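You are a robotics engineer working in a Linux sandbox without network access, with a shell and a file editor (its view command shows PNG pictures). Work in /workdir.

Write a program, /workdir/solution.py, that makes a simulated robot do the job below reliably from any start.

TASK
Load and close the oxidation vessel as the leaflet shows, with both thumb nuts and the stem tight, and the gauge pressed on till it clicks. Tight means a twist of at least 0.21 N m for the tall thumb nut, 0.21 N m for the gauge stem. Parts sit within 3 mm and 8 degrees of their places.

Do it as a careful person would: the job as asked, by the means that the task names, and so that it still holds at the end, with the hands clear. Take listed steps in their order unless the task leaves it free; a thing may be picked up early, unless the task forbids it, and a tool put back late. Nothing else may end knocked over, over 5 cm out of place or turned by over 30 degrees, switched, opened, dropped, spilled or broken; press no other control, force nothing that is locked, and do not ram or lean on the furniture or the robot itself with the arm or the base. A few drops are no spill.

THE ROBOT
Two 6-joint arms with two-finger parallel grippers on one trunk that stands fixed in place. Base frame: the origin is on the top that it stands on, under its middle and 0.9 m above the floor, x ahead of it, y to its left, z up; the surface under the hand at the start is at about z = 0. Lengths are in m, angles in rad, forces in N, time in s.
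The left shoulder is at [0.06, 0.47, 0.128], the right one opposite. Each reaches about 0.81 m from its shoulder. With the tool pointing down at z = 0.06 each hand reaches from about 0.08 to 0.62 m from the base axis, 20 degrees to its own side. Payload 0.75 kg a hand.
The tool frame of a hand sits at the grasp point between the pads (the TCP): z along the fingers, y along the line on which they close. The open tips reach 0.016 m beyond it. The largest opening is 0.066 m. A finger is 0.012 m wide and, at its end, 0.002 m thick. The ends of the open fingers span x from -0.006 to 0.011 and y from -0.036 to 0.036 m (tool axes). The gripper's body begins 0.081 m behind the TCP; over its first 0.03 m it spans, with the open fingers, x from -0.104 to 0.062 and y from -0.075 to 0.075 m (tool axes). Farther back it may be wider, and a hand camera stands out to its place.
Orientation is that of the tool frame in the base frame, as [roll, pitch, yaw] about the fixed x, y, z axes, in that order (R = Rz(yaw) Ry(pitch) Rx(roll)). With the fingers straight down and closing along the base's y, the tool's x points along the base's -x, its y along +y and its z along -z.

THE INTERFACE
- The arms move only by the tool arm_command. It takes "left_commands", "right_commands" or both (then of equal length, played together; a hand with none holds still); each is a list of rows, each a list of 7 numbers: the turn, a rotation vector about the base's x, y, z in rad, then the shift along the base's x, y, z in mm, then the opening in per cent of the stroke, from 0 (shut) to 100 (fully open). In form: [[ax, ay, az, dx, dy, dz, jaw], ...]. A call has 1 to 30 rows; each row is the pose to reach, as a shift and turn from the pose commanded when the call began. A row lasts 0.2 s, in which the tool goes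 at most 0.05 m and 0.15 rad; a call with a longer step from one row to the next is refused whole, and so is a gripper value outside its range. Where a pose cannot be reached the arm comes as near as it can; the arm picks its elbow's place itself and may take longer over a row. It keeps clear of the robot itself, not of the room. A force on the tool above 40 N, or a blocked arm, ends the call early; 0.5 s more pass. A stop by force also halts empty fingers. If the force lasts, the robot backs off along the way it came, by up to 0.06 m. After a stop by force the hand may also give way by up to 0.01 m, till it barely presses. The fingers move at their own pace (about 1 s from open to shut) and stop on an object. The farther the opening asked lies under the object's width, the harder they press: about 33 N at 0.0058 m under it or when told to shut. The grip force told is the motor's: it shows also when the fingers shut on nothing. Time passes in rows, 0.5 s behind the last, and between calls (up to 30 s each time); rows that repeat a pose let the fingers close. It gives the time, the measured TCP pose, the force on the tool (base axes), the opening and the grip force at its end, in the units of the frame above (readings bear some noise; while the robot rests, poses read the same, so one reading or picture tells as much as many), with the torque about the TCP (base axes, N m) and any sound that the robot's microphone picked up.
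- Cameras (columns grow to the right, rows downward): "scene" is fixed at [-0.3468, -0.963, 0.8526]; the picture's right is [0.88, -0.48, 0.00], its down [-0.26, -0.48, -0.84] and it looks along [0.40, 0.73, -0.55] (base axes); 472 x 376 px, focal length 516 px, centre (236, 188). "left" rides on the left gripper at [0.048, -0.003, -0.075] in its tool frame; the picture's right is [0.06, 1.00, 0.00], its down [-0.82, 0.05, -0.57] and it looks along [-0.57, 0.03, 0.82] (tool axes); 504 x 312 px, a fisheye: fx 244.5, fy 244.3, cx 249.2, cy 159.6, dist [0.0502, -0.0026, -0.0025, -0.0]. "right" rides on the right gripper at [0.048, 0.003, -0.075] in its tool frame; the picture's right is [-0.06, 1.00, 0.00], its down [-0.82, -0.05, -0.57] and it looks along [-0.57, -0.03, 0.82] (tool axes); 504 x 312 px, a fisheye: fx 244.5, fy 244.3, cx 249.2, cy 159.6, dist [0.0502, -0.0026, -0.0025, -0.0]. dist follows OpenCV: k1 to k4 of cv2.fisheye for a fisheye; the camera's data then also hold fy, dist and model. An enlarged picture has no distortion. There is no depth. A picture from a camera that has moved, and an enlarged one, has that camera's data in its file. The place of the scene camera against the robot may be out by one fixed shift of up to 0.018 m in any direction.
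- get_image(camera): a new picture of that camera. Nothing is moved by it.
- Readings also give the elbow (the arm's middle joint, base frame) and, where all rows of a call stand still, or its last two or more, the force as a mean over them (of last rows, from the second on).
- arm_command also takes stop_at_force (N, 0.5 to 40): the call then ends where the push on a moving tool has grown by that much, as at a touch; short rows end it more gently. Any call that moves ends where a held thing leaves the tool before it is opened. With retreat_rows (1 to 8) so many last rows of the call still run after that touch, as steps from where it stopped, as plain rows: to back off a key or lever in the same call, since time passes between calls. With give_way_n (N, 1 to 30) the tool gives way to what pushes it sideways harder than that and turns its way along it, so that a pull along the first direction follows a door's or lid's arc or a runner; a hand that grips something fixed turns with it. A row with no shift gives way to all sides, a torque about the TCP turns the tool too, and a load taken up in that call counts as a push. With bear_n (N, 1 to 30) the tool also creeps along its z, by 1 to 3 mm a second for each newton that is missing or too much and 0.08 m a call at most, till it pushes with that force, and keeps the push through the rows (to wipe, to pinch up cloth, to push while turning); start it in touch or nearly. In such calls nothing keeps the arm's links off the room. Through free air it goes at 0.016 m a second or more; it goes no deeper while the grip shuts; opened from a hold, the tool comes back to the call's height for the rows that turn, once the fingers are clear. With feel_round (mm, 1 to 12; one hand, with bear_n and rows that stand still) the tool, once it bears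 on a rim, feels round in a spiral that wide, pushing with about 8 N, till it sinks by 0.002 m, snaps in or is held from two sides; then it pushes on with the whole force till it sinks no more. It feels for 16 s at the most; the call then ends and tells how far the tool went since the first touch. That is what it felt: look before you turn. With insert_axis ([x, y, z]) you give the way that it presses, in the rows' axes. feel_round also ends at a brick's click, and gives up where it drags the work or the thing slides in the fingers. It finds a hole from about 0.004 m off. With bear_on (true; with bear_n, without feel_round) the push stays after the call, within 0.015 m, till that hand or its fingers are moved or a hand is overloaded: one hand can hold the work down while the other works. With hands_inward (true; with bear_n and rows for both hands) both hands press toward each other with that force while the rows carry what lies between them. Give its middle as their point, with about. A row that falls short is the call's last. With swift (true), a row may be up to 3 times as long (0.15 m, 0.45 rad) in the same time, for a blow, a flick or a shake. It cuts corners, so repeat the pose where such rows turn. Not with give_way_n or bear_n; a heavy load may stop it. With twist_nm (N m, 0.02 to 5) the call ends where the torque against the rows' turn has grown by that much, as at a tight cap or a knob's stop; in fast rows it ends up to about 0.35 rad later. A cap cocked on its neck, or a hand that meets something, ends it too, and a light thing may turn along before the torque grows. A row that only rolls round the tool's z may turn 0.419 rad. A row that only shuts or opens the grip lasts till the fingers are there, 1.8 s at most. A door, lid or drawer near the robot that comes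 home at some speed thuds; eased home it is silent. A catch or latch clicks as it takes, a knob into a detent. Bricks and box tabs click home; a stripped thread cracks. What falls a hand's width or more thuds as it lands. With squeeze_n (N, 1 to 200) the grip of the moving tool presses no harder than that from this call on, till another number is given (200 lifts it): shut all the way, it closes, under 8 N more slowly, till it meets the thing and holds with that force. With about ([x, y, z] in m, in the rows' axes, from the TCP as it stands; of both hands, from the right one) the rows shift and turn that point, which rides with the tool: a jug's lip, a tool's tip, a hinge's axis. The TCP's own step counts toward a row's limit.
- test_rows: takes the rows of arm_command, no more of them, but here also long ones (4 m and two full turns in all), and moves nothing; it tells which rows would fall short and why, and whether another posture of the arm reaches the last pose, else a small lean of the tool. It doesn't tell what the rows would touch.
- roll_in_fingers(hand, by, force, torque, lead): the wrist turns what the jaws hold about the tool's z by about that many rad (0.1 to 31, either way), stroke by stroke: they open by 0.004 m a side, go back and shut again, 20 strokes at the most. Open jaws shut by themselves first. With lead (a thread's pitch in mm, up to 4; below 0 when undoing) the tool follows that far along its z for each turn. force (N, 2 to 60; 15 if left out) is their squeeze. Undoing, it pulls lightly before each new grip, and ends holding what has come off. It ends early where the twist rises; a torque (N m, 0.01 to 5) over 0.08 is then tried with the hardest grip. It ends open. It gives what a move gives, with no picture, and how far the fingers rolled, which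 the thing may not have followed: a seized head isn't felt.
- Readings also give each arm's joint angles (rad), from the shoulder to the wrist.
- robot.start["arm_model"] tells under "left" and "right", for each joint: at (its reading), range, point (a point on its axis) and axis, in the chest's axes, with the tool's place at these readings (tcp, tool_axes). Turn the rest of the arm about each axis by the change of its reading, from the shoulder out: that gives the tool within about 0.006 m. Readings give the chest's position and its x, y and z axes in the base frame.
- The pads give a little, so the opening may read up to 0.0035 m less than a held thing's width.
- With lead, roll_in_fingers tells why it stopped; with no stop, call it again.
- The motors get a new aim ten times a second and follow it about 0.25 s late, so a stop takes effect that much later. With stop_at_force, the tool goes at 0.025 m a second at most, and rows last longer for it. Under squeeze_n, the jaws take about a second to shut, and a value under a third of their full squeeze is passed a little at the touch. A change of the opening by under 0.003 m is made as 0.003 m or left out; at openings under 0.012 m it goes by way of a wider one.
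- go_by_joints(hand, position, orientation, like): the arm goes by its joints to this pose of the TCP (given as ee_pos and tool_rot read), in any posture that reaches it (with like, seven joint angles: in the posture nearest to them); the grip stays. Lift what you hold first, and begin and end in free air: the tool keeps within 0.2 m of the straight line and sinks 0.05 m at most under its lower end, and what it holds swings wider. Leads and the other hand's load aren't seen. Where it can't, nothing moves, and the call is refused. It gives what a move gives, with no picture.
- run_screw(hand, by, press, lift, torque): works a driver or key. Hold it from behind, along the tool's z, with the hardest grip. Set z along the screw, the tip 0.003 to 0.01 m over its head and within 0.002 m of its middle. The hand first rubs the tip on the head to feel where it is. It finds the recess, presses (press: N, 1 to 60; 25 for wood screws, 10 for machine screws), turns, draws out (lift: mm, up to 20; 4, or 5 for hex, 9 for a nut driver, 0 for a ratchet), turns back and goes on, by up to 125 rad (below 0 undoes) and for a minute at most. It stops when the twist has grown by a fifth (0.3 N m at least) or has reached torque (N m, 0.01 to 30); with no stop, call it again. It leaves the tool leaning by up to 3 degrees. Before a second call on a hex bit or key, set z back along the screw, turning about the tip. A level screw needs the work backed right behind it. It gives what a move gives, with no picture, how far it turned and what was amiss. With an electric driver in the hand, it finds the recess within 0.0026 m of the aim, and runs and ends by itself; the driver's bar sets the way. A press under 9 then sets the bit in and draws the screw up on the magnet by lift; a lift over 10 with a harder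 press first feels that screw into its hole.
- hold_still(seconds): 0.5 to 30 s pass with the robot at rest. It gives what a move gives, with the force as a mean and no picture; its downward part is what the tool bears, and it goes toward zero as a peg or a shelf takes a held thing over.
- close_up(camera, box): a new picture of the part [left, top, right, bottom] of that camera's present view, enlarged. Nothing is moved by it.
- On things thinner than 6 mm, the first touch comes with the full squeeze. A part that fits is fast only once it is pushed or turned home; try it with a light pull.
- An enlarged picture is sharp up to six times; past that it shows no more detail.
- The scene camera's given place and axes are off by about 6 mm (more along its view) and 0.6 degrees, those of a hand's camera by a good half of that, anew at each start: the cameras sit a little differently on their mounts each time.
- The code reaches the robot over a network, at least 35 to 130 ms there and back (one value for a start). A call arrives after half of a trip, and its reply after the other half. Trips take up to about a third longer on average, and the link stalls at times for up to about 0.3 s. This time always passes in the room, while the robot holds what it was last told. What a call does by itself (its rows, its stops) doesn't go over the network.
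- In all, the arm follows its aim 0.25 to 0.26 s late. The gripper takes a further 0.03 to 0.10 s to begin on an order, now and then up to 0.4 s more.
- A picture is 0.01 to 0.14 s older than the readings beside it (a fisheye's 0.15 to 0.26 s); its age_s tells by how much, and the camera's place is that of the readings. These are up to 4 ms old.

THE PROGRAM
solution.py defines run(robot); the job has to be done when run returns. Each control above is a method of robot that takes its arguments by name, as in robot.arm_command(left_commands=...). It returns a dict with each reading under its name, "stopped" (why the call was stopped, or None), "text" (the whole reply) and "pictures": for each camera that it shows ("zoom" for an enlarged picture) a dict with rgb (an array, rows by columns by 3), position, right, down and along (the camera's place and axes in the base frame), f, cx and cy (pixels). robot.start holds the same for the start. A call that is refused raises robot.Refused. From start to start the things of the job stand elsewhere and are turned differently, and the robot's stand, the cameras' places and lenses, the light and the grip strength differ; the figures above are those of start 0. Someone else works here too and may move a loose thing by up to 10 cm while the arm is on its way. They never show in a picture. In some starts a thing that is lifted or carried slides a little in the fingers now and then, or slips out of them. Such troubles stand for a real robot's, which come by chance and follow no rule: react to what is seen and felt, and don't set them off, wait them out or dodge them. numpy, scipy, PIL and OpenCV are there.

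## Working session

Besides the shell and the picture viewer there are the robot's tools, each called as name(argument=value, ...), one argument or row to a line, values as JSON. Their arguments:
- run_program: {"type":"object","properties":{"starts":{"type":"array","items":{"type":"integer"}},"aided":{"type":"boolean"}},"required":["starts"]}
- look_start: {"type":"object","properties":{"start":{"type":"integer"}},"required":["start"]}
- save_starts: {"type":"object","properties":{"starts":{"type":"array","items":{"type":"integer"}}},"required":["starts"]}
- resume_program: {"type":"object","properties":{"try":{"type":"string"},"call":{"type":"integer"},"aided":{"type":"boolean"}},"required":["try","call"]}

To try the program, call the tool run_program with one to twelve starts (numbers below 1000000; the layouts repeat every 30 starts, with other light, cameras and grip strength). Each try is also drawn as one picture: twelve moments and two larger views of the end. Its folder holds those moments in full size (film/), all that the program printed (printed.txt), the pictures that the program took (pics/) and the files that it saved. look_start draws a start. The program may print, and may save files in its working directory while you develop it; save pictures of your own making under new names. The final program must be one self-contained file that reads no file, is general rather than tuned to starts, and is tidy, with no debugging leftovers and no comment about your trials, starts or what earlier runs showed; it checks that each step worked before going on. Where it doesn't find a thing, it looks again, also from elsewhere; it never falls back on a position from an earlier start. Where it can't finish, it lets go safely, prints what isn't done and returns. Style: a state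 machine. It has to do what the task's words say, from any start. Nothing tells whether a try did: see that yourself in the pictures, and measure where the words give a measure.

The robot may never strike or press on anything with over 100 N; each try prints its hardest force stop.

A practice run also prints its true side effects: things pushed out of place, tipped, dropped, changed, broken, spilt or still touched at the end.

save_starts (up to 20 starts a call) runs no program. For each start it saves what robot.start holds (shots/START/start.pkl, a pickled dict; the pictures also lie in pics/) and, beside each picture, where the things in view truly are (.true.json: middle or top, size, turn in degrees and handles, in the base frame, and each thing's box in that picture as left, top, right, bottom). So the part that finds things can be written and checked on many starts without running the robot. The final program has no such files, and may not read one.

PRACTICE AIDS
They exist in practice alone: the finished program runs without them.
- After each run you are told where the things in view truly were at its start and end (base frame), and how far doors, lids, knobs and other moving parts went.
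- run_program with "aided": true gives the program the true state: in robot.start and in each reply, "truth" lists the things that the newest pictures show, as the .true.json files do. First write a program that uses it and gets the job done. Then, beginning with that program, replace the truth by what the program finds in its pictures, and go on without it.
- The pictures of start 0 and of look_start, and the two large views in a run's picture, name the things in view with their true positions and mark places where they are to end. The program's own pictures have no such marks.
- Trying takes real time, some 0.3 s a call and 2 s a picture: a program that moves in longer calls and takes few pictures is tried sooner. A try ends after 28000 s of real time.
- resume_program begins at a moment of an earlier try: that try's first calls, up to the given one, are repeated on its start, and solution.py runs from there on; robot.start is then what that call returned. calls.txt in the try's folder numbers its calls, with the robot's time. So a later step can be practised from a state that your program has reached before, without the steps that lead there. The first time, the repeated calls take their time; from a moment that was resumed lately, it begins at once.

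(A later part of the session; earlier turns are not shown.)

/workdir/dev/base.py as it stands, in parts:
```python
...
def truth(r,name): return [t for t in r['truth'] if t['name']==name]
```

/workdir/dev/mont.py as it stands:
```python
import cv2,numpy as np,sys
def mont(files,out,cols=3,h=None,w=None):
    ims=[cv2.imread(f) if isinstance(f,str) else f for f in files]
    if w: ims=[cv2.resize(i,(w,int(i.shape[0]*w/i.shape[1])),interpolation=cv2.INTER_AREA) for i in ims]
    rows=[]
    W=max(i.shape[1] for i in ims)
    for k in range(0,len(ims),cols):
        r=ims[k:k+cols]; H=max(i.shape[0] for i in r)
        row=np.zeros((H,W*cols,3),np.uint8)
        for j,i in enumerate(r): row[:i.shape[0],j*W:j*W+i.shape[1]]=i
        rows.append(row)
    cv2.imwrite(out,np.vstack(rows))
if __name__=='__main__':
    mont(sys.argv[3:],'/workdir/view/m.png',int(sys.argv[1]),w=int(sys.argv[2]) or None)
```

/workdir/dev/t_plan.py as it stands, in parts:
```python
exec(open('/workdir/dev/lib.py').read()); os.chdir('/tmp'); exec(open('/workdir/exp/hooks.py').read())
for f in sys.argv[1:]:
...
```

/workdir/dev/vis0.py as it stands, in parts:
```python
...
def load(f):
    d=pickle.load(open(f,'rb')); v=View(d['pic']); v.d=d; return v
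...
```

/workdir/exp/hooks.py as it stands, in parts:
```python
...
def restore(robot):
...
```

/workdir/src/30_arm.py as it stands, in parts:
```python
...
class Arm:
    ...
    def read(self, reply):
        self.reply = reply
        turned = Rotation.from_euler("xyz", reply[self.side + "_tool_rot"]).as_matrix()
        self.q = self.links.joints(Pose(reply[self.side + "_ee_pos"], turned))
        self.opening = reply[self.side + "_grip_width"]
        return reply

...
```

View /workdir/start0/pics/000_scene.png

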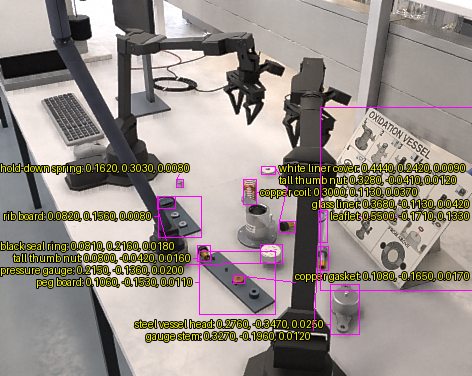

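run_program(
  starts=[0,1,2,3,4,5,6,7,8,9,10,11],
  aided=true,
)

```text
start 0: the program ran to its end; ended at 109 s after 53 calls; force stops 0; side effects: none; picture: runs/022_start0/film.png
truly, at the start (base frame, m): glass liner middle [0.368, -0.113, 0.042], turned 10.0 degrees; copper coil middle [0.3, 0.113, 0.037], turned -103.0 degrees; white liner cover middle [0.444, 0.242, 0.009], turned -85.0 degrees; hold-down spring middle [0.162, 0.303, 0.008], turned -74.0 degrees; black seal ring middle [0.081, 0.216, 0.018], turned -89.0 degrees; steel vessel head middle [0.276, -0.347, 0.025], turned 48.0 degrees; copper gasket middle [0.108, -0.165, 0.017], turned -81.0 degrees; tall thumb nut middle [0.08, -0.042, 0.016], turned 87.0 degrees; tall thumb nut middle [0.328, -0.041, 0.012], turned -37.0 degrees; gauge stem middle [0.327, -0.196, 0.012], turned -126.0 degrees; pressure gauge middle [0.215, -0.136, 0.02], turned 123.0 degrees; leaflet middle [0.55, -0.171, 0.133], turned -99.0 degrees; rib board middle [0.082, 0.156, 0.008], turned -89.0 degrees; peg board middle [0.106, -0.153, 0.011], turned -81.0 degrees
truly, at the end (base frame, m): glass liner middle [0.368, -0.113, 0.042], turned 10.0 degrees; copper coil middle [0.3, 0.113, 0.037], turned -103.0 degrees; white liner cover middle [0.444, 0.242, 0.009], turned -85.0 degrees; hold-down spring middle [0.162, 0.303, 0.008], turned -74.0 degrees; black seal ring middle [0.081, 0.216, 0.018], turned -89.0 degrees; steel vessel head middle [0.276, -0.347, 0.025], turned 48.0 degrees; copper gasket middle [0.108, -0.165, 0.017], turned -81.0 degrees; tall thumb nut middle [0.08, -0.042, 0.016], turned 87.0 degrees; tall thumb nut middle [0.328, -0.041, 0.012], turned -37.0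 degrees; gauge stem middle [0.327, -0.196, 0.012], turned -126.0 degrees; pressure gauge middle [0.215, -0.136, 0.02], turned 123.0 degrees; steel ball pot middle [0.257, -0.652, 0.016], turned -78.0 degrees; leaflet middle [0.55, -0.171, 0.133], turned -99.0 degrees; black ball cup middle [0.15, -0.65, 0.006], turned -90.0 degrees; rib board middle [0.082, 0.156, 0.008], turned -89.0 degrees; peg board middle [0.106, -0.153, 0.011], turned -81.0 degrees
cpu 14.9 [ 0.2401 -0.0268  0.    ] [array([-0.013, -0.007, -0.002,  0.045, -0.001,  0.014, -0.001,  0.001, -0.001]), array([-0.009, -0.003, -0.   ,  0.026, -0.007, -0.025, -0.001,  0.004,  0.001])]

start 1: the program ran to its end; ended at 107 s after 53 calls; force stops 0; side effects: none; picture: runs/022_start1/film.png
truly, at the start (base frame, m): glass liner middle [0.298, -0.161, 0.042], turned 103.0 degrees; copper coil middle [0.305, 0.19, 0.037], turned -3.0 degrees; white liner cover middle [0.315, 0.086, 0.009], turned 5.0 degrees; hold-down spring middle [0.377, 0.071, 0.008], turned -152.0 degrees; black seal ring middle [0.147, 0.203, 0.018], turned -85.0 degrees; steel vessel head middle [0.272, -0.282, 0.025], turned 10.0 degrees; steel washer middle [0.154, 0.133, 0.017], turned -85.0 degrees; steel washer middle [0.158, 0.083, 0.017], turned -85.0 degrees; copper gasket middle [0.091, -0.261, 0.017], turned -80.0 degrees; tall thumb nut middle [0.11, -0.075, 0.012], turned 42.0 degrees; tall thumb nut middle [0.047, -0.217, 0.017], turned -103.0 degrees; gauge stem middle [0.386, 0.001, 0.012], turned 81.0 degrees; pressure gauge middle [0.139, -0.16, 0.02], turned 156.0 degrees; rib board middle [0.153, 0.143, 0.008], turned -85.0 degrees; leaflet middle [0.551, -0.076, 0.133], turned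 -81.0 degrees; peg board middle [0.088, -0.249, 0.011], turned -80.0 degrees
truly, at the end (base frame, m): glass liner middle [0.298, -0.161, 0.042], turned 103.0 degrees; copper coil middle [0.305, 0.19, 0.037], turned -3.0 degrees; white liner cover middle [0.315, 0.086, 0.009], turned 5.0 degrees; hold-down spring middle [0.377, 0.071, 0.008], turned -152.0 degrees; black seal ring middle [0.147, 0.203, 0.018], turned -85.0 degrees; steel vessel head middle [0.272, -0.282, 0.025], turned 10.0 degrees; steel washer middle [0.154, 0.133, 0.017], turned -85.0 degrees; steel washer middle [0.158, 0.083, 0.017], turned -85.0 degrees; copper gasket middle [0.091, -0.261, 0.017], turned -80.0 degrees; tall thumb nut middle [0.11, -0.075, 0.012], turned 42.0 degrees; tall thumb nut middle [0.047, -0.217, 0.017], turned -103.0 degrees; gauge stem middle [0.386, 0.001, 0.012], turned 81.0 degrees; pressure gauge middle [0.139, -0.16, 0.02], turned 156.0 degrees; leaflet middle [0.551, -0.076, 0.133], turned -81.0 degrees; steel ball pot middle [0.257, -0.652, 0.016], turned -78.0 degrees; rib board middle [0.153, 0.143, 0.008], turned -85.0 degrees
cpu 14.7 [ 0.2396 -0.0299  0.    ] [array([ 0.012,  0.   , -0.001, -0.024,  0.013,  0.027, -0.002, -0.001,  0.   ]), array([ 0.009, -0.002, -0.001, -0.018, -0.014,  0.031, -0.   , -0.005,  0.   ])]

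start 2: the program ran to its end; ended at 104 s after 53 calls; force stops 0; side effects: none; picture: runs/022_start2/film.png
truly, at the start (base frame, m): glass liner middle [0.412, -0.048, 0.042], turned -168.0 degrees; copper coil middle [0.326, 0.097, 0.037], turned 89.0 degrees; white liner cover middle [0.127, 0.353, 0.009], turned -130.0 degrees; hold-down spring middle [0.124, 0.134, 0.008], turned -5.0 degrees; black seal ring middle [0.306, 0.312, 0.018], turned -84.0 degrees; steel vessel head middle [0.344, -0.184, 0.025], turned -117.0 degrees; steel washer middle [0.314, 0.243, 0.017], turned -84.0 degrees; steel washer middle [0.319, 0.193, 0.017], turned -84.0 degrees; copper gasket middle [0.214, -0.199, 0.017], turned -82.0 degrees; tall thumb nut middle [0.121, -0.168, 0.012], turned -29.0 degrees; tall thumb nut middle [0.236, -0.065, 0.012], turned 78.0 degrees; gauge stem middle [0.06, -0.101, 0.012], turned 139.0 degrees; pressure gauge middle [0.166, -0.354, 0.02], turned 93.0 degrees; peg board middle [0.213, -0.187, 0.011], turned -82.0 degrees; rib board middle [0.312, 0.253, 0.008], turned -84.0 degrees; leaflet middle [0.569, -0.134, 0.133], turned -87.0 degrees
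truly, at the end (base frame, m): glass liner middle [0.412, -0.048, 0.042], turned -168.0 degrees; copper coil middle [0.326, 0.097, 0.037], turned 89.0 degrees; white liner cover middle [0.127, 0.353, 0.009], turned -130.0 degrees; hold-down spring middle [0.124, 0.134, 0.008], turned -5.0 degrees; black seal ring middle [0.306, 0.312, 0.018], turned -84.0 degrees; steel vessel head middle [0.344, -0.184, 0.025], turned -117.0 degrees; steel washer middle [0.314, 0.243, 0.017], turned -84.0 degrees; steel washer middle [0.319, 0.193, 0.017], turned -84.0 degrees; copper gasket middle [0.214, -0.199, 0.017], turned -82.0 degrees; tall thumb nut middle [0.121, -0.168, 0.012], turned -29.0 degrees; tall thumb nut middle [0.236, -0.065, 0.012], turned 78.0 degrees; gauge stem middle [0.06, -0.101, 0.012], turned 139.0 degrees; pressure gauge middle [0.166, -0.354, 0.02], turned 93.0 degrees; steel ball pot middle [0.307, -0.602, 0.016], turned -78.0 degrees; black ball cup middle [0.2, -0.6, 0.006], turned -90.0 degrees; bronze thrust disc middle [0.2, -0.7, 0.005], turned -90.0 degrees
cpu 13.3 [0.2861 0.0197 0.    ] [array([ 0.003, -0.003,  0.005, -0.016,  0.008, -0.001,  0.   ,  0.004, -0.001]), array([ 0.003, -0.012, -0.013, -0.033,  0.058, -0.022, -0.002, -0.005,  0.001])]

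start 3: the program ran to its end; ended at 106 s after 52 calls; force stops 0; side effects: none; picture: runs/022_start3/film.png
truly, at the start (base frame, m): glass liner middle [0.413, 0.06, 0.042], turned 66.0 degrees; copper coil middle [0.4, 0.187, 0.037], turned -177.0 degrees; white liner cover middle [0.325, 0.331, 0.009], turned -154.0 degrees; hold-down spring middle [0.531, 0.032, 0.008], turned -159.0 degrees; black seal ring middle [0.17, 0.19, 0.018], turned -76.0 degrees; steel vessel head middle [0.417, -0.286, 0.025], turned 1.0 degrees; steel washer middle [0.188, 0.122, 0.017], turned -76.0 degrees; steel washer middle [0.2, 0.073, 0.017], turned -76.0 degrees; copper gasket middle [0.204, -0.163, 0.017], turned -122.0 degrees; tall thumb nut middle [0.428, -0.203, 0.012], turned 27.0 degrees; tall thumb nut middle [0.461, -0.094, 0.014], turned -47.0 degrees; gauge stem middle [0.361, -0.166, 0.012], turned -104.0 degrees; pressure gauge middle [0.098, -0.218, 0.02], turned 24.0 degrees; peg board middle [0.21, -0.153, 0.011], turned -122.0 degrees; rib board middle [0.185, 0.131, 0.008], turned -76.0 degrees; leaflet middle [0.625, -0.235, 0.133], turned -93.0 degrees
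truly, at the end (base frame, m): glass liner middle [0.413, 0.06, 0.042], turned 66.0 degrees; copper coil middle [0.4, 0.187, 0.037], turned -177.0 degrees; white liner cover middle [0.325, 0.331, 0.009], turned -154.0 degrees; hold-down spring middle [0.531, 0.032, 0.008], turned -159.0 degrees; black seal ring middle [0.17, 0.19, 0.018], turned -76.0 degrees; steel vessel head middle [0.417, -0.286, 0.025], turned 1.0 degrees; steel washer middle [0.188, 0.122, 0.017], turned -76.0 degrees; steel washer middle [0.2, 0.073, 0.017], turned -76.0 degrees; copper gasket middle [0.204, -0.163, 0.017], turned -122.0 degrees; tall thumb nut middle [0.428, -0.203, 0.012], turned 27.0 degrees; tall thumb nut middle [0.461, -0.094, 0.014], turned -47.0 degrees; gauge stem middle [0.361, -0.166, 0.012], turned -104.0 degrees; pressure gauge middle [0.098, -0.218, 0.02], turned 24.0 degrees; steel ball pot middle [0.357, -0.652, 0.016], turned -78.0 degrees; black ball cup middle [0.25, -0.65, 0.006], turned -90.0 degrees; rib board middle [0.185, 0.131, 0.008], turned -76.0 degrees
cpu 13.8 [ 0.3392 -0.0301  0.    ] [array([-0.025, -0.011, -0.007,  0.044, -0.011,  0.017, -0.006, -0.001, -0.001]), array([-0.006, -0.004, -0.004,  0.011,  0.011, -0.054, -0.002,  0.003, -0.001])]

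start 4: the program ran to its end; ended at 106 s after 53 calls; force stops 0; side effects: none; picture: runs/022_start4/film.png
truly, at the start (base frame, m): glass liner middle [0.443, 0.158, 0.042], turned 153.0 degrees; copper coil middle [0.55, 0.285, 0.037], turned 124.0 degrees; white liner cover middle [0.388, -0.012, 0.009], turned 159.0 degrees; hold-down spring middle [0.171, 0.017, 0.008], turned -180.0 degrees; black seal ring middle [0.23, 0.248, 0.018], turned -77.0 degrees; steel vessel head middle [0.322, -0.268, 0.025], turned -73.0 degrees; steel washer middle [0.246, 0.18, 0.017], turned -77.0 degrees; steel washer middle [0.257, 0.132, 0.017], turned -77.0 degrees; copper gasket middle [0.137, -0.175, 0.017], turned -67.0 degrees; tall thumb nut middle [0.097, 0.147, 0.012], turned -173.0 degrees; tall thumb nut middle [0.221, -0.314, 0.014], turned -167.0 degrees; gauge stem middle [0.396, -0.092, 0.012], turned 53.0 degrees; pressure gauge middle [0.328, -0.105, 0.02], turned -115.0 degrees; rib board middle [0.244, 0.19, 0.008], turned -77.0 degrees; peg board middle [0.132, -0.164, 0.011], turned -67.0 degrees; leaflet middle [0.586, -0.168, 0.133], turned -79.0 degrees
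truly, at the end (base frame, m): glass liner middle [0.443, 0.158, 0.042], turned 153.0 degrees; copper coil middle [0.55, 0.285, 0.037], turned 124.0 degrees; white liner cover middle [0.388, -0.012, 0.009], turned 159.0 degrees; hold-down spring middle [0.171, 0.017, 0.008], turned -180.0 degrees; black seal ring middle [0.23, 0.248, 0.018], turned -77.0 degrees; steel vessel head middle [0.322, -0.268, 0.025], turned -73.0 degrees; steel washer middle [0.246, 0.18, 0.017], turned -77.0 degrees; steel washer middle [0.257, 0.132, 0.017], turned -77.0 degrees; copper gasket middle [0.137, -0.175, 0.017], turned -67.0 degrees; tall thumb nut middle [0.097, 0.147, 0.012], turned -173.0 degrees; tall thumb nut middle [0.221, -0.314, 0.014], turned -167.0 degrees; gauge stem middle [0.396, -0.092, 0.012], turned 53.0 degrees; pressure gauge middle [0.328, -0.105, 0.02], turned -115.0 degrees; rib board middle [0.244, 0.19, 0.008], turned -77.0 degrees; steel ball pot middle [0.307, -0.602, 0.016], turned -78.0 degrees; black ball cup middle [0.2, -0.6, 0.006], turned -90.0 degrees
cpu 13.7 [0.2915 0.0212 0.    ] [array([ 0.026,  0.   , -0.002, -0.052,  0.012,  0.04 , -0.   , -0.002, -0.   ]), array([-0.032,  0.003,  0.011,  0.076, -0.01 , -0.04 ,  0.007, -0.004, -0.   ])]

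start 5: the program ran to its end; ended at 108 s after 52 calls; force stops 0; side effects: none; picture: runs/022_start5/film.png
truly, at the start (base frame, m): glass liner middle [0.375, 0.165, 0.042], turned -98.0 degrees; copper coil middle [0.443, 0.132, 0.037], turned 28.0 degrees; white liner cover middle [0.376, 0.305, 0.009], turned -95.0 degrees; hold-down spring middle [0.522, 0.28, 0.008], turned 121.0 degrees; black seal ring middle [0.174, 0.1, 0.018], turned -105.0 degrees; steel vessel head middle [0.433, -0.224, 0.025], turned 58.0 degrees; steel washer middle [0.156, 0.033, 0.017], turned -105.0 degrees; steel washer middle [0.143, -0.016, 0.017], turned -105.0 degrees; copper gasket middle [0.296, -0.233, 0.017], turned -94.0 degrees; tall thumb nut middle [0.407, 0.051, 0.012], turned -175.0 degrees; tall thumb nut middle [0.304, -0.372, 0.014], turned 160.0 degrees; gauge stem middle [0.268, -0.039, 0.012], turned 63.0 degrees; pressure gauge middle [0.145, -0.317, 0.02], turned 153.0 degrees; peg board middle [0.297, -0.221, 0.011], turned -94.0 degrees; rib board middle [0.159, 0.042, 0.008], turned -105.0 degrees; leaflet middle [0.646, -0.089, 0.133], turned -89.0 degrees
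truly, at the end (base frame, m): glass liner middle [0.375, 0.165, 0.042], turned -98.0 degrees; copper coil middle [0.443, 0.132, 0.037], turned 28.0 degrees; white liner cover middle [0.376, 0.305, 0.009], turned -95.0 degrees; hold-down spring middle [0.522, 0.28, 0.008], turned 121.0 degrees; black seal ring middle [0.174, 0.1, 0.018], turned -105.0 degrees; steel vessel head middle [0.433, -0.224, 0.025], turned 58.0 degrees; steel washer middle [0.156, 0.033, 0.017], turned -105.0 degrees; steel washer middle [0.143, -0.016, 0.017], turned -105.0 degrees; copper gasket middle [0.296, -0.233, 0.017], turned -94.0 degrees; tall thumb nut middle [0.407, 0.051, 0.012], turned -175.0 degrees; tall thumb nut middle [0.304, -0.372, 0.014], turned 160.0 degrees; gauge stem middle [0.268, -0.039, 0.012], turned 63.0 degrees; pressure gauge middle [0.145, -0.317, 0.02], turned 153.0 degrees; steel ball pot middle [0.357, -0.652, 0.016], turned -78.0 degrees; black ball cup middle [0.25, -0.65, 0.006], turned -90.0 degrees; peg board middle [0.297, -0.221, 0.011], turned -94.0 degrees
cpu 14.0 [ 0.3373 -0.0305  0.    ] [array([ 0.016, -0.004, -0.01 , -0.033,  0.038, -0.028,  0.001, -0.005,  0.   ]), array([ 0.027, -0.009, -0.006, -0.056, -0.014,  0.016, -0.003,  0.001,  0.001])]

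start 6: the program ran to its end; ended at 105 s after 51 calls; force stops 0; side effects: none; picture: runs/022_start6/film.png
truly, at the start (base frame, m): glass liner middle [0.425, 0.021, 0.042], turned -149.0 degrees; copper coil middle [0.141, 0.324, 0.037], turned 58.0 degrees; white liner cover middle [0.349, 0.217, 0.009], turned -99.0 degrees; hold-down spring middle [0.315, 0.116, 0.008], turned -156.0 degrees; black seal ring middle [0.212, 0.173, 0.018], turned -117.0 degrees; steel vessel head middle [0.376, -0.211, 0.025], turned 12.0 degrees; steel washer middle [0.18, 0.111, 0.017], turned -117.0 degrees; steel washer middle [0.157, 0.066, 0.017], turned -117.0 degrees; copper gasket middle [0.245, -0.262, 0.017], turned -90.0 degrees; tall thumb nut middle [0.186, -0.262, 0.012], turned 35.0 degrees; tall thumb nut middle [0.424, -0.301, 0.014], turned 165.0 degrees; gauge stem middle [0.314, 0.065, 0.012], turned 133.0 degrees; pressure gauge middle [0.178, -0.35, 0.02], turned -175.0 degrees; rib board middle [0.185, 0.12, 0.008], turned -117.0 degrees; peg board middle [0.245, -0.25, 0.011], turned -90.0 degrees; leaflet middle [0.626, -0.21, 0.133], turned -93.0 degrees
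truly, at the end (base frame, m): glass liner middle [0.425, 0.021, 0.042], turned -149.0 degrees; copper coil middle [0.141, 0.324, 0.037], turned 58.0 degrees; white liner cover middle [0.349, 0.217, 0.009], turned -99.0 degrees; hold-down spring middle [0.315, 0.116, 0.008], turned -156.0 degrees; black seal ring middle [0.212, 0.173, 0.018], turned -117.0 degrees; steel vessel head middle [0.376, -0.211, 0.025], turned 12.0 degrees; steel washer middle [0.18, 0.111, 0.017], turned -117.0 degrees; steel washer middle [0.157, 0.066, 0.017], turned -117.0 degrees; copper gasket middle [0.245, -0.262, 0.017], turned -90.0 degrees; tall thumb nut middle [0.186, -0.262, 0.012], turned 35.0 degrees; tall thumb nut middle [0.424, -0.301, 0.014], turned 165.0 degrees; gauge stem middle [0.314, 0.065, 0.012], turned 133.0 degrees; pressure gauge middle [0.178, -0.35, 0.02], turned -175.0 degrees; steel ball pot middle [0.357, -0.652, 0.016], turned -78.0 degrees; black ball cup middle [0.25, -0.65, 0.006], turned -90.0 degrees; rib board middle [0.185, 0.12, 0.008], turned -117.0 degrees
cpu 14.7 [ 0.3381 -0.0295  0.    ] [array([-0.013, -0.01 , -0.005,  0.03 ,  0.006, -0.004,  0.002,  0.001,  0.   ]), array([ 0.028, -0.005, -0.002, -0.079, -0.013, -0.051,  0.001, -0.002,  0.   ])]

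start 7: the program ran to its end; ended at 94 s after 48 calls; force stops 0; side effects: none; picture: runs/022_start7/film.png
truly, at the start (base frame, m): glass liner middle [0.54, 0.223, 0.042], turned -28.0 degrees; copper coil middle [0.346, 0.366, 0.037], turned 0.0 degrees; white liner cover middle [0.367, 0.28, 0.009], turned -92.0 degrees; hold-down spring middle [0.339, 0.194, 0.008], turned 78.0 degrees; black seal ring middle [0.191, 0.32, 0.018], turned -71.0 degrees; steel vessel head middle [0.336, -0.196, 0.025], turned 101.0 degrees; steel washer middle [0.213, 0.254, 0.017], turned -71.0 degrees; steel washer middle [0.23, 0.207, 0.017], turned -71.0 degrees; copper gasket middle [0.136, -0.121, 0.017], turned -113.0 degrees; tall thumb nut middle [0.356, -0.042, 0.012], turned -143.0 degrees; tall thumb nut middle [0.229, 0.085, 0.014], turned 153.0 degrees; gauge stem middle [0.415, 0.091, 0.012], turned -91.0 degrees; pressure gauge middle [0.066, -0.222, 0.02], turned 68.0 degrees; peg board middle [0.141, -0.11, 0.011], turned -113.0 degrees; rib board middle [0.21, 0.264, 0.008], turned -71.0 degrees; leaflet middle [0.664, -0.066, 0.133], turned -92.0 degrees
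truly, at the end (base frame, m): glass liner middle [0.54, 0.223, 0.042], turned -28.0 degrees; copper coil middle [0.346, 0.366, 0.037], turned 0.0 degrees; white liner cover middle [0.367, 0.28, 0.009], turned -92.0 degrees; hold-down spring middle [0.339, 0.194, 0.008], turned 78.0 degrees; black seal ring middle [0.191, 0.32, 0.018], turned -71.0 degrees; steel vessel head middle [0.336, -0.196, 0.025], turned 101.0 degrees; steel washer middle [0.213, 0.254, 0.017], turned -71.0 degrees; steel washer middle [0.23, 0.207, 0.017], turned -71.0 degrees; copper gasket middle [0.136, -0.121, 0.017], turned -113.0 degrees; tall thumb nut middle [0.356, -0.042, 0.012], turned -143.0 degrees; tall thumb nut middle [0.229, 0.085, 0.014], turned 153.0 degrees; gauge stem middle [0.415, 0.091, 0.012], turned -91.0 degrees; steel ball pot middle [0.357, -0.552, 0.016], turned -78.0 degrees; black ball cup middle [0.25, -0.55, 0.006], turned -90.0 degrees; bronze thrust disc middle [0.25, -0.65, 0.005], turned -90.0 degrees; rib board middle [0.21, 0.264, 0.008], turned -71.0 degrees
TROUBLE no clear way for the left arm
cpu 13.0 [0.3398 0.0713 0.    ] [array([-0.03 , -0.019, -0.021,  0.061, -0.01 , -0.063, -0.   , -0.002, -0.002]), array([-0.02 ,  0.007,  0.004,  0.042,  0.013, -0.005, -0.   , -0.007,  0.001])]

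start 8: the program ran to its end; ended at 70 s after 38 calls; force stops 0; side effects: none; picture: runs/022_start8/film.png
truly, at the start (base frame, m): glass liner middle [0.266, 0.029, 0.042], turned -79.0 degrees; copper coil middle [0.489, 0.208, 0.037], turned 109.0 degrees; white liner cover middle [0.489, 0.09, 0.009], turned 90.0 degrees; hold-down spring middle [0.342, 0.22, 0.008], turned 24.0 degrees; black seal ring middle [0.169, 0.193, 0.018], turned -107.0 degrees; steel vessel head middle [0.414, -0.279, 0.025], turned -136.0 degrees; steel washer middle [0.148, 0.127, 0.017], turned -107.0 degrees; steel washer middle [0.133, 0.079, 0.017], turned -107.0 degrees; copper gasket middle [0.113, -0.151, 0.017], turned -76.0 degrees; tall thumb nut middle [0.377, 0.066, 0.012], turned -58.0 degrees; tall thumb nut middle [0.448, -0.082, 0.014], turned -25.0 degrees; gauge stem middle [0.382, -0.164, 0.012], turned 3.0 degrees; pressure gauge middle [0.283, -0.075, 0.02], turned 49.0 degrees; peg board middle [0.11, -0.139, 0.011], turned -76.0 degrees; leaflet middle [0.646, -0.175, 0.133], turned -82.0 degrees; rib board middle [0.151, 0.136, 0.008], turned -107.0 degrees
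truly, at the end (base frame, m): glass liner middle [0.266, 0.029, 0.042], turned -79.0 degrees; copper coil middle [0.489, 0.208, 0.037], turned 109.0 degrees; white liner cover middle [0.489, 0.09, 0.009], turned 90.0 degrees; hold-down spring middle [0.342, 0.22, 0.008], turned 24.0 degrees; black seal ring middle [0.169, 0.193, 0.018], turned -107.0 degrees; steel vessel head middle [0.414, -0.279, 0.025], turned -136.0 degrees; steel washer middle [0.148, 0.127, 0.017], turned -107.0 degrees; steel washer middle [0.133, 0.079, 0.017], turned -107.0 degrees; copper gasket middle [0.113, -0.151, 0.017], turned -76.0 degrees; tall thumb nut middle [0.377, 0.066, 0.012], turned -58.0 degrees; tall thumb nut middle [0.448, -0.082, 0.014], turned -25.0 degrees; gauge stem middle [0.382, -0.164, 0.012], turned 3.0 degrees; pressure gauge middle [0.283, -0.075, 0.02], turned 49.0 degrees; peg board middle [0.11, -0.139, 0.011], turned -76.0 degrees; computer mouse middle [0.08, 0.628, 0.019], turned -95.0 degrees
TROUBLE the right camera does not find the vessel
cpu 10.9 [ 0.3326 -0.0185  0.    ] [array([ 0.,  0., -0., -0.,  0.,  0.,  0., -0.,  0.]), array([-0.002,  0.007,  0.013,  0.109, -0.034, -0.   , -0.001, -0.001,  0.   ])]

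start 9: the program ran to its end; ended at 108 s after 53 calls; force stops 0; side effects: none; picture: runs/022_start9/film.png
truly, at the start (base frame, m): glass liner middle [0.263, 0.346, 0.042], turned 19.0 degrees; copper coil middle [0.302, 0.046, 0.037], turned 82.0 degrees; white liner cover middle [-0.007, 0.195, 0.009], turned 18.0 degrees; hold-down spring middle [0.208, 0.107, 0.008], turned -95.0 degrees; black seal ring middle [0.127, 0.221, 0.018], turned -87.0 degrees; steel vessel head middle [0.256, -0.226, 0.025], turned 6.0 degrees; steel washer middle [0.131, 0.151, 0.017], turned -87.0 degrees; steel washer middle [0.134, 0.101, 0.017], turned -87.0 degrees; copper gasket middle [0.018, -0.19, 0.017], turned -107.0 degrees; tall thumb nut middle [0.251, -0.311, 0.012], turned 133.0 degrees; tall thumb nut middle [0.12, -0.213, 0.014], turned -89.0 degrees; gauge stem middle [0.281, -0.065, 0.012], turned 63.0 degrees; pressure gauge middle [0.203, -0.124, 0.02], turned -57.0 degrees; leaflet middle [0.51, 0.019, 0.133], turned -74.0 degrees; rib board middle [0.13, 0.162, 0.008], turned -87.0 degrees; peg board middle [0.021, -0.178, 0.011], turned -107.0 degrees
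truly, at the end (base frame, m): glass liner middle [0.263, 0.346, 0.042], turned 19.0 degrees; copper coil middle [0.302, 0.046, 0.037], turned 82.0 degrees; white liner cover middle [-0.007, 0.195, 0.009], turned 18.0 degrees; hold-down spring middle [0.208, 0.107, 0.008], turned -95.0 degrees; black seal ring middle [0.127, 0.221, 0.018], turned -87.0 degrees; steel vessel head middle [0.256, -0.226, 0.025], turned 6.0 degrees; steel washer middle [0.131, 0.151, 0.017], turned -87.0 degrees; steel washer middle [0.134, 0.101, 0.017], turned -87.0 degrees; copper gasket middle [0.018, -0.19, 0.017], turned -107.0 degrees; tall thumb nut middle [0.251, -0.311, 0.012], turned 133.0 degrees; tall thumb nut middle [0.12, -0.213, 0.014], turned -89.0 degrees; gauge stem middle [0.281, -0.065, 0.012], turned 63.0 degrees; pressure gauge middle [0.203, -0.124, 0.02], turned -57.0 degrees; leaflet middle [0.51, 0.019, 0.133], turned -74.0 degrees; steel ball pot middle [0.207, -0.602, 0.016], turned -78.0 degrees; rib board middle [0.13, 0.162, 0.008], turned -87.0 degrees
cpu 14.5 [0.188 0.021 0.   ] [array([-0.019, -0.004,  0.001,  0.03 , -0.016,  0.024, -0.002,  0.002,  0.   ]), array([-0.016, -0.004, -0.   ,  0.017,  0.026, -0.062,  0.002,  0.002,  0.   ])]

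start 10: the program ran to its end; ended at 97 s after 53 calls; force stops 0; side effects: none; picture: runs/022_start10/film.png
truly, at the start (base frame, m): glass liner middle [0.554, 0.194, 0.042], turned 155.0 degrees; copper coil middle [0.388, 0.066, 0.037], turned 55.0 degrees; white liner cover middle [0.409, 0.316, 0.009], turned 168.0 degrees; hold-down spring middle [0.058, 0.124, 0.008], turned -92.0 degrees; black seal ring middle [0.244, 0.272, 0.018], turned -56.0 degrees; steel vessel head middle [0.426, -0.336, 0.025], turned 39.0 degrees; steel washer middle [0.282, 0.214, 0.017], turned -56.0 degrees; steel washer middle [0.31, 0.172, 0.017], turned -56.0 degrees; copper gasket middle [0.133, -0.142, 0.017], turned -73.0 degrees; tall thumb nut middle [0.455, -0.046, 0.012], turned -156.0 degrees; tall thumb nut middle [0.366, -0.126, 0.014], turned 91.0 degrees; gauge stem middle [0.438, -0.195, 0.012], turned 159.0 degrees; pressure gauge middle [0.268, -0.011, 0.02], turned -147.0 degrees; rib board middle [0.277, 0.222, 0.008], turned -56.0 degrees; peg board middle [0.129, -0.131, 0.011], turned -73.0 degrees; leaflet middle [0.646, -0.142, 0.133], turned -83.0 degrees
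truly, at the end (base frame, m): glass liner middle [0.554, 0.194, 0.042], turned 155.0 degrees; copper coil middle [0.388, 0.066, 0.037], turned 55.0 degrees; white liner cover middle [0.409, 0.316, 0.009], turned 168.0 degrees; hold-down spring middle [0.058, 0.124, 0.008], turned -92.0 degrees; black seal ring middle [0.244, 0.272, 0.018], turned -56.0 degrees; steel vessel head middle [0.426, -0.336, 0.025], turned 39.0 degrees; steel washer middle [0.282, 0.214, 0.017], turned -56.0 degrees; steel washer middle [0.31, 0.172, 0.017], turned -56.0 degrees; copper gasket middle [0.133, -0.142, 0.017], turned -73.0 degrees; tall thumb nut middle [0.455, -0.046, 0.012], turned -156.0 degrees; tall thumb nut middle [0.366, -0.126, 0.014], turned 91.0 degrees; gauge stem middle [0.438, -0.195, 0.012], turned 159.0 degrees; pressure gauge middle [0.268, -0.011, 0.02], turned -147.0 degrees; steel ball pot middle [0.357, -0.652, 0.016], turned -78.0 degrees; black ball cup middle [0.25, -0.65, 0.006], turned -90.0 degrees; rib board middle [0.277, 0.222, 0.008], turned -56.0 degrees
cpu 13.2 [ 0.3403 -0.0305  0.    ] [array([ 0.013, -0.001,  0.001, -0.042, -0.009,  0.019, -0.005,  0.001,  0.   ]), array([-0.053, -0.001, -0.019,  0.113,  0.039, -0.028,  0.002, -0.002, -0.001])]

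start 11: the program ran to its end; ended at 101 s after 52 calls; force stops 0; side effects: none; picture: runs/022_start11/film.png
truly, at the start (base frame, m): glass liner middle [0.491, 0.284, 0.042], turned -122.0 degrees; copper coil middle [0.468, 0.003, 0.037], turned 125.0 degrees; white liner cover middle [0.404, 0.076, 0.009], turned 74.0 degrees; hold-down spring middle [0.243, -0.003, 0.008], turned 61.0 degrees; black seal ring middle [0.153, 0.189, 0.018], turned -99.0 degrees; steel vessel head middle [0.406, -0.372, 0.025], turned -42.0 degrees; steel washer middle [0.142, 0.12, 0.017], turned -99.0 degrees; steel washer middle [0.134, 0.071, 0.017], turned -99.0 degrees; copper gasket middle [0.199, -0.236, 0.017], turned -70.0 degrees; tall thumb nut middle [0.37, -0.205, 0.012], turned 78.0 degrees; tall thumb nut middle [0.158, -0.13, 0.02], turned -170.0 degrees; gauge stem middle [0.273, -0.413, 0.012], turned -167.0 degrees; pressure gauge middle [0.391, -0.085, 0.02], turned -151.0 degrees; rib board middle [0.144, 0.13, 0.008], turned -99.0 degrees; peg board middle [0.195, -0.225, 0.011], turned -70.0 degrees; leaflet middle [0.66, -0.127, 0.133], turned -81.0 degrees
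truly, at the end (base frame, m): glass liner middle [0.491, 0.284, 0.042], turned -122.0 degrees; copper coil middle [0.468, 0.003, 0.037], turned 125.0 degrees; white liner cover middle [0.404, 0.076, 0.009], turned 74.0 degrees; hold-down spring middle [0.243, -0.003, 0.008], turned 61.0 degrees; black seal ring middle [0.153, 0.189, 0.018], turned -99.0 degrees; steel vessel head middle [0.406, -0.372, 0.025], turned -42.0 degrees; steel washer middle [0.142, 0.12, 0.017], turned -99.0 degrees; steel washer middle [0.134, 0.071, 0.017], turned -99.0 degrees; copper gasket middle [0.199, -0.236, 0.017], turned -70.0 degrees; tall thumb nut middle [0.37, -0.205, 0.012], turned 78.0 degrees; tall thumb nut middle [0.158, -0.13, 0.02], turned -170.0 degrees; gauge stem middle [0.273, -0.413, 0.012], turned -167.0 degrees; pressure gauge middle [0.391, -0.085, 0.02], turned -151.0 degrees; steel ball pot middle [0.357, -0.652, 0.016], turned -78.0 degrees; black ball cup middle [0.25, -0.65, 0.006], turned -90.0 degrees; rib board middle [0.144, 0.13, 0.008], turned -99.0 degrees
cpu 13.5 [ 0.3379 -0.0282  0.    ] [array([-0.035, -0.008, -0.001,  0.089, -0.01 , -0.05 , -0.   ,  0.001, -0.001]), array([ 0.014, -0.005,  0.002, -0.035, -0.009, -0.005, -0.001,  0.002, -0.   ])]
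```

```bash
cd /workdir; cat /tmp/load.txt | head -60; cat runs/022_start8/log.txt; cat runs/022_start7/log.txt | tail -5
```

```text
08:27:02 0.00 0.00 0.00 1/127 3776 260 1
08:27:17 0.00 0.00 0.00 2/127 3785 231 1
08:27:32 0.00 0.00 0.00 1/127 3792 226 1
08:27:47 0.00 0.00 0.00 2/127 3799 223 1
08:28:02 0.00 0.00 0.00 1/127 3806 224 1
08:28:17 0.00 0.00 0.00 1/127 3813 218 1
08:28:32 0.07 0.02 0.00 1/143 3853 503 17
08:28:47 0.06 0.01 0.00 2/143 3860 514 17
08:29:02 0.04 0.01 0.00 5/143 3867 557 17
08:29:17 0.34 0.08 0.02 4/158 3906 804 33
08:29:32 0.35 0.09 0.03 1/158 3913 809 33
08:29:47 0.50 0.14 0.04 2/158 3920 810 33
08:30:02 1.07 0.28 0.09 7/162 3935 970 37
08:30:17 1.33 0.38 0.13 2/176 3968 1105 49
08:30:32 1.03 0.36 0.12 3/176 3975 1143 49
08:30:48 0.96 0.37 0.13 7/175 3982 1246 49
08:31:03 1.18 0.45 0.16 4/175 3989 1275 49
08:31:18 1.00 0.45 0.17 1/175 3996 1296 49
08:31:33 0.85 0.44 0.17 3/176 4004 1347 49
08:31:48 1.41 0.58 0.22 3/176 4011 1352 49
08:32:03 1.16 0.57 0.22 3/173 4018 1289 46
08:32:18 1.07 0.58 0.23 2/173 4035 1315 45
08:32:33 0.90 0.56 0.23 1/170 4042 1262 42
08:32:48 0.85 0.57 0.24 2/161 4049 1020 33
08:33:03 0.73 0.56 0.24 4/153 4101 903 25
08:33:18 0.79 0.58 0.25 2/147 4108 738 19
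08:33:33 0.61 0.55 0.25 3/141 4133 641 14
08:33:48 0.47 0.52 0.24 2/131 4168 369 3
[15]       big miss right [ 3.   1.2 -9.8] [-2.3  2.1 -0.2] q0 [-0.01  1.84  1.46  0.02  1.76 -0.01] q [0.18 1.03 0.61 0.39 1.92 1.91] dq [ 16. -39. -35. -31.  34.  20.]
[27]       big miss right [-3.9 -0.2  8.3] [-1.2  1.4  1.5] q0 [0.46 1.02 0.7  0.53 1.59 2.13] q [ 0.98  1.63  1.18  0.04  1.76 -0.08] dq [ -1. -27. -61.  17.  66. -18.]
[28] f001_VESSEL q 0.39 n 639 p [378.4 -55.9 -13.5] d [ 43.5 -27.1 -16.9] lean 2.4
[29]       big miss right [ -2.5   3.8 -11.5] [-2.4  0.7  0.1] q0 [ 0.98  1.64  1.18  0.04  1.76 -0.08] q [ 1.78  0.88  0.47 -0.96  1.95 -2.14] dq [ -2. -32. -21.  13.  20. -22.]
[30] f002_VESSEL q 0.40 n 739 p [363.2 -35.4  38.7] d [27.5 -8.4 35.3] lean 1.8
[31]       big miss right [ 2.3 -3.3  4.5] [-0.1  0.9 -2.2] q0 [ 1.78  0.88  0.48 -0.96  1.95 -2.14] q [ 0.34  0.97  0.45  0.49  1.95 -1.97] dq [ -9. -18. -46.   6.  26.  47.]
[32] f003_VESSEL q 0.38 n 717 p [344.5 -61.9 -35.8] d [ 12.2 -34.1 -39.2] lean 2.1
[33]       big miss right [-6.4 -3.8  0.4] [-2.6  0.5  0.5] q0 [ 0.34  0.97  0.45  0.49  1.95 -1.97] q [ 1.71  1.08  0.64 -0.45  1.9   1.99] dq [  9. -26. -48.   7.  62. -24.]
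[34] f004_VESSEL q 0.38 n 738 p [380.  -36.4  31.8] d [46.6 -8.8 28.4] lean 1.2
[36] f005_VESSEL q 0.55 n 710 p [357.4 -72.1 -26.4] d [ 22.7 -41.7 -29.8] lean 3.9
[38] f006_VESSEL q 0.64 n 808 p [347.4 -31.   10.4] d [ 7.3  7.8 10.3] lean 1.8
[38] CHECKPOINT cal 38
[44] f008_VESSEL q 0.61 n 767 p [346.8  75.8   1.9] d [10.1  2.4  1.9] lean 0.8
[46] f009_VESSEL q 0.61 n 921 p [338.8  76.1  -4.3] d [ 1.8  2.6 -4.3] lean 1.6
[47]       big miss left [5.4 2.9 1.8] [0.1 1.  2.3] q0 [-1.7   1.3   0.99  0.4   1.8  -2.02] q [-0.12  0.91  0.5  -1.07  2.05 -2.01] dq [ 12.  -9. -18.  -7.  -8. -41.]
[48] f010_VESSEL q 0.63 n 774 p [340.1  67.5   4.3] d [ 2.  -3.6  4.3] lean 1.0
[48] CHECKPOINT cal 48
```

```bash
cd /workdir
cat > dev/sv.py <<'EOF'
# helpers: load a saved survey
exec(open('/workdir/dev/lib.py').read()); os.chdir('/tmp'); exec(open('/workdir/exp/hooks.py').read())
def calfile(k): return sorted(glob.glob('/workdir/runs/*_start%d/snaps.pkl'%k))[-1].replace('snaps','cp_cal')
def load_job(k):
    global STATES
    blob=open(calfile(k),'rb').read(); STATES=[base64.b64encode(blob)]
    class R: start=pickle.loads(blob)[1]; Refused=None
    job,r=restore(R); job.snaps=pickle.load(open(calfile(k).replace('cp_cal','snaps'),'rb'))
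    T={}
    for side,box,seen in job.snaps:
        for nm,ts in seen.items():
            for t in ts:
                L=T.setdefault(nm,[])
                if not any(np.linalg.norm(np.subtract(t['centre'],u['centre']))<.01 for u in L): L.append(t)
    job.truth=T
    return job
EOF
cat > /tmp/a.py <<'EOF'
exec(open('/workdir/dev/sv.py').read())
job=load_job(int(sys.argv[1]))
mont([s[0]['rgb'][:,:,::-1].copy() for a,s in job.shots],'/workdir/view/m.png',4,w=400)
print({k:len(v) for k,v in job.truth.items()}, job.shots[0][1][0]['f'])
EOF
python /tmp/a.py 11
```

```text
{'glass liner': 1, 'copper coil': 1, 'white liner cover': 1, 'hold-down spring': 1, 'black seal ring': 1, 'steel vessel head': 1, 'steel washer': 2, 'copper gasket': 1, 'tall thumb nut': 2, 'gauge stem': 1, 'pressure gauge': 1, 'rib board': 1, 'steel ball pot': 1, 'black ball cup': 1, 'computer mouse': 1, 'peg board': 1, 'leaflet': 1} 413.0
```

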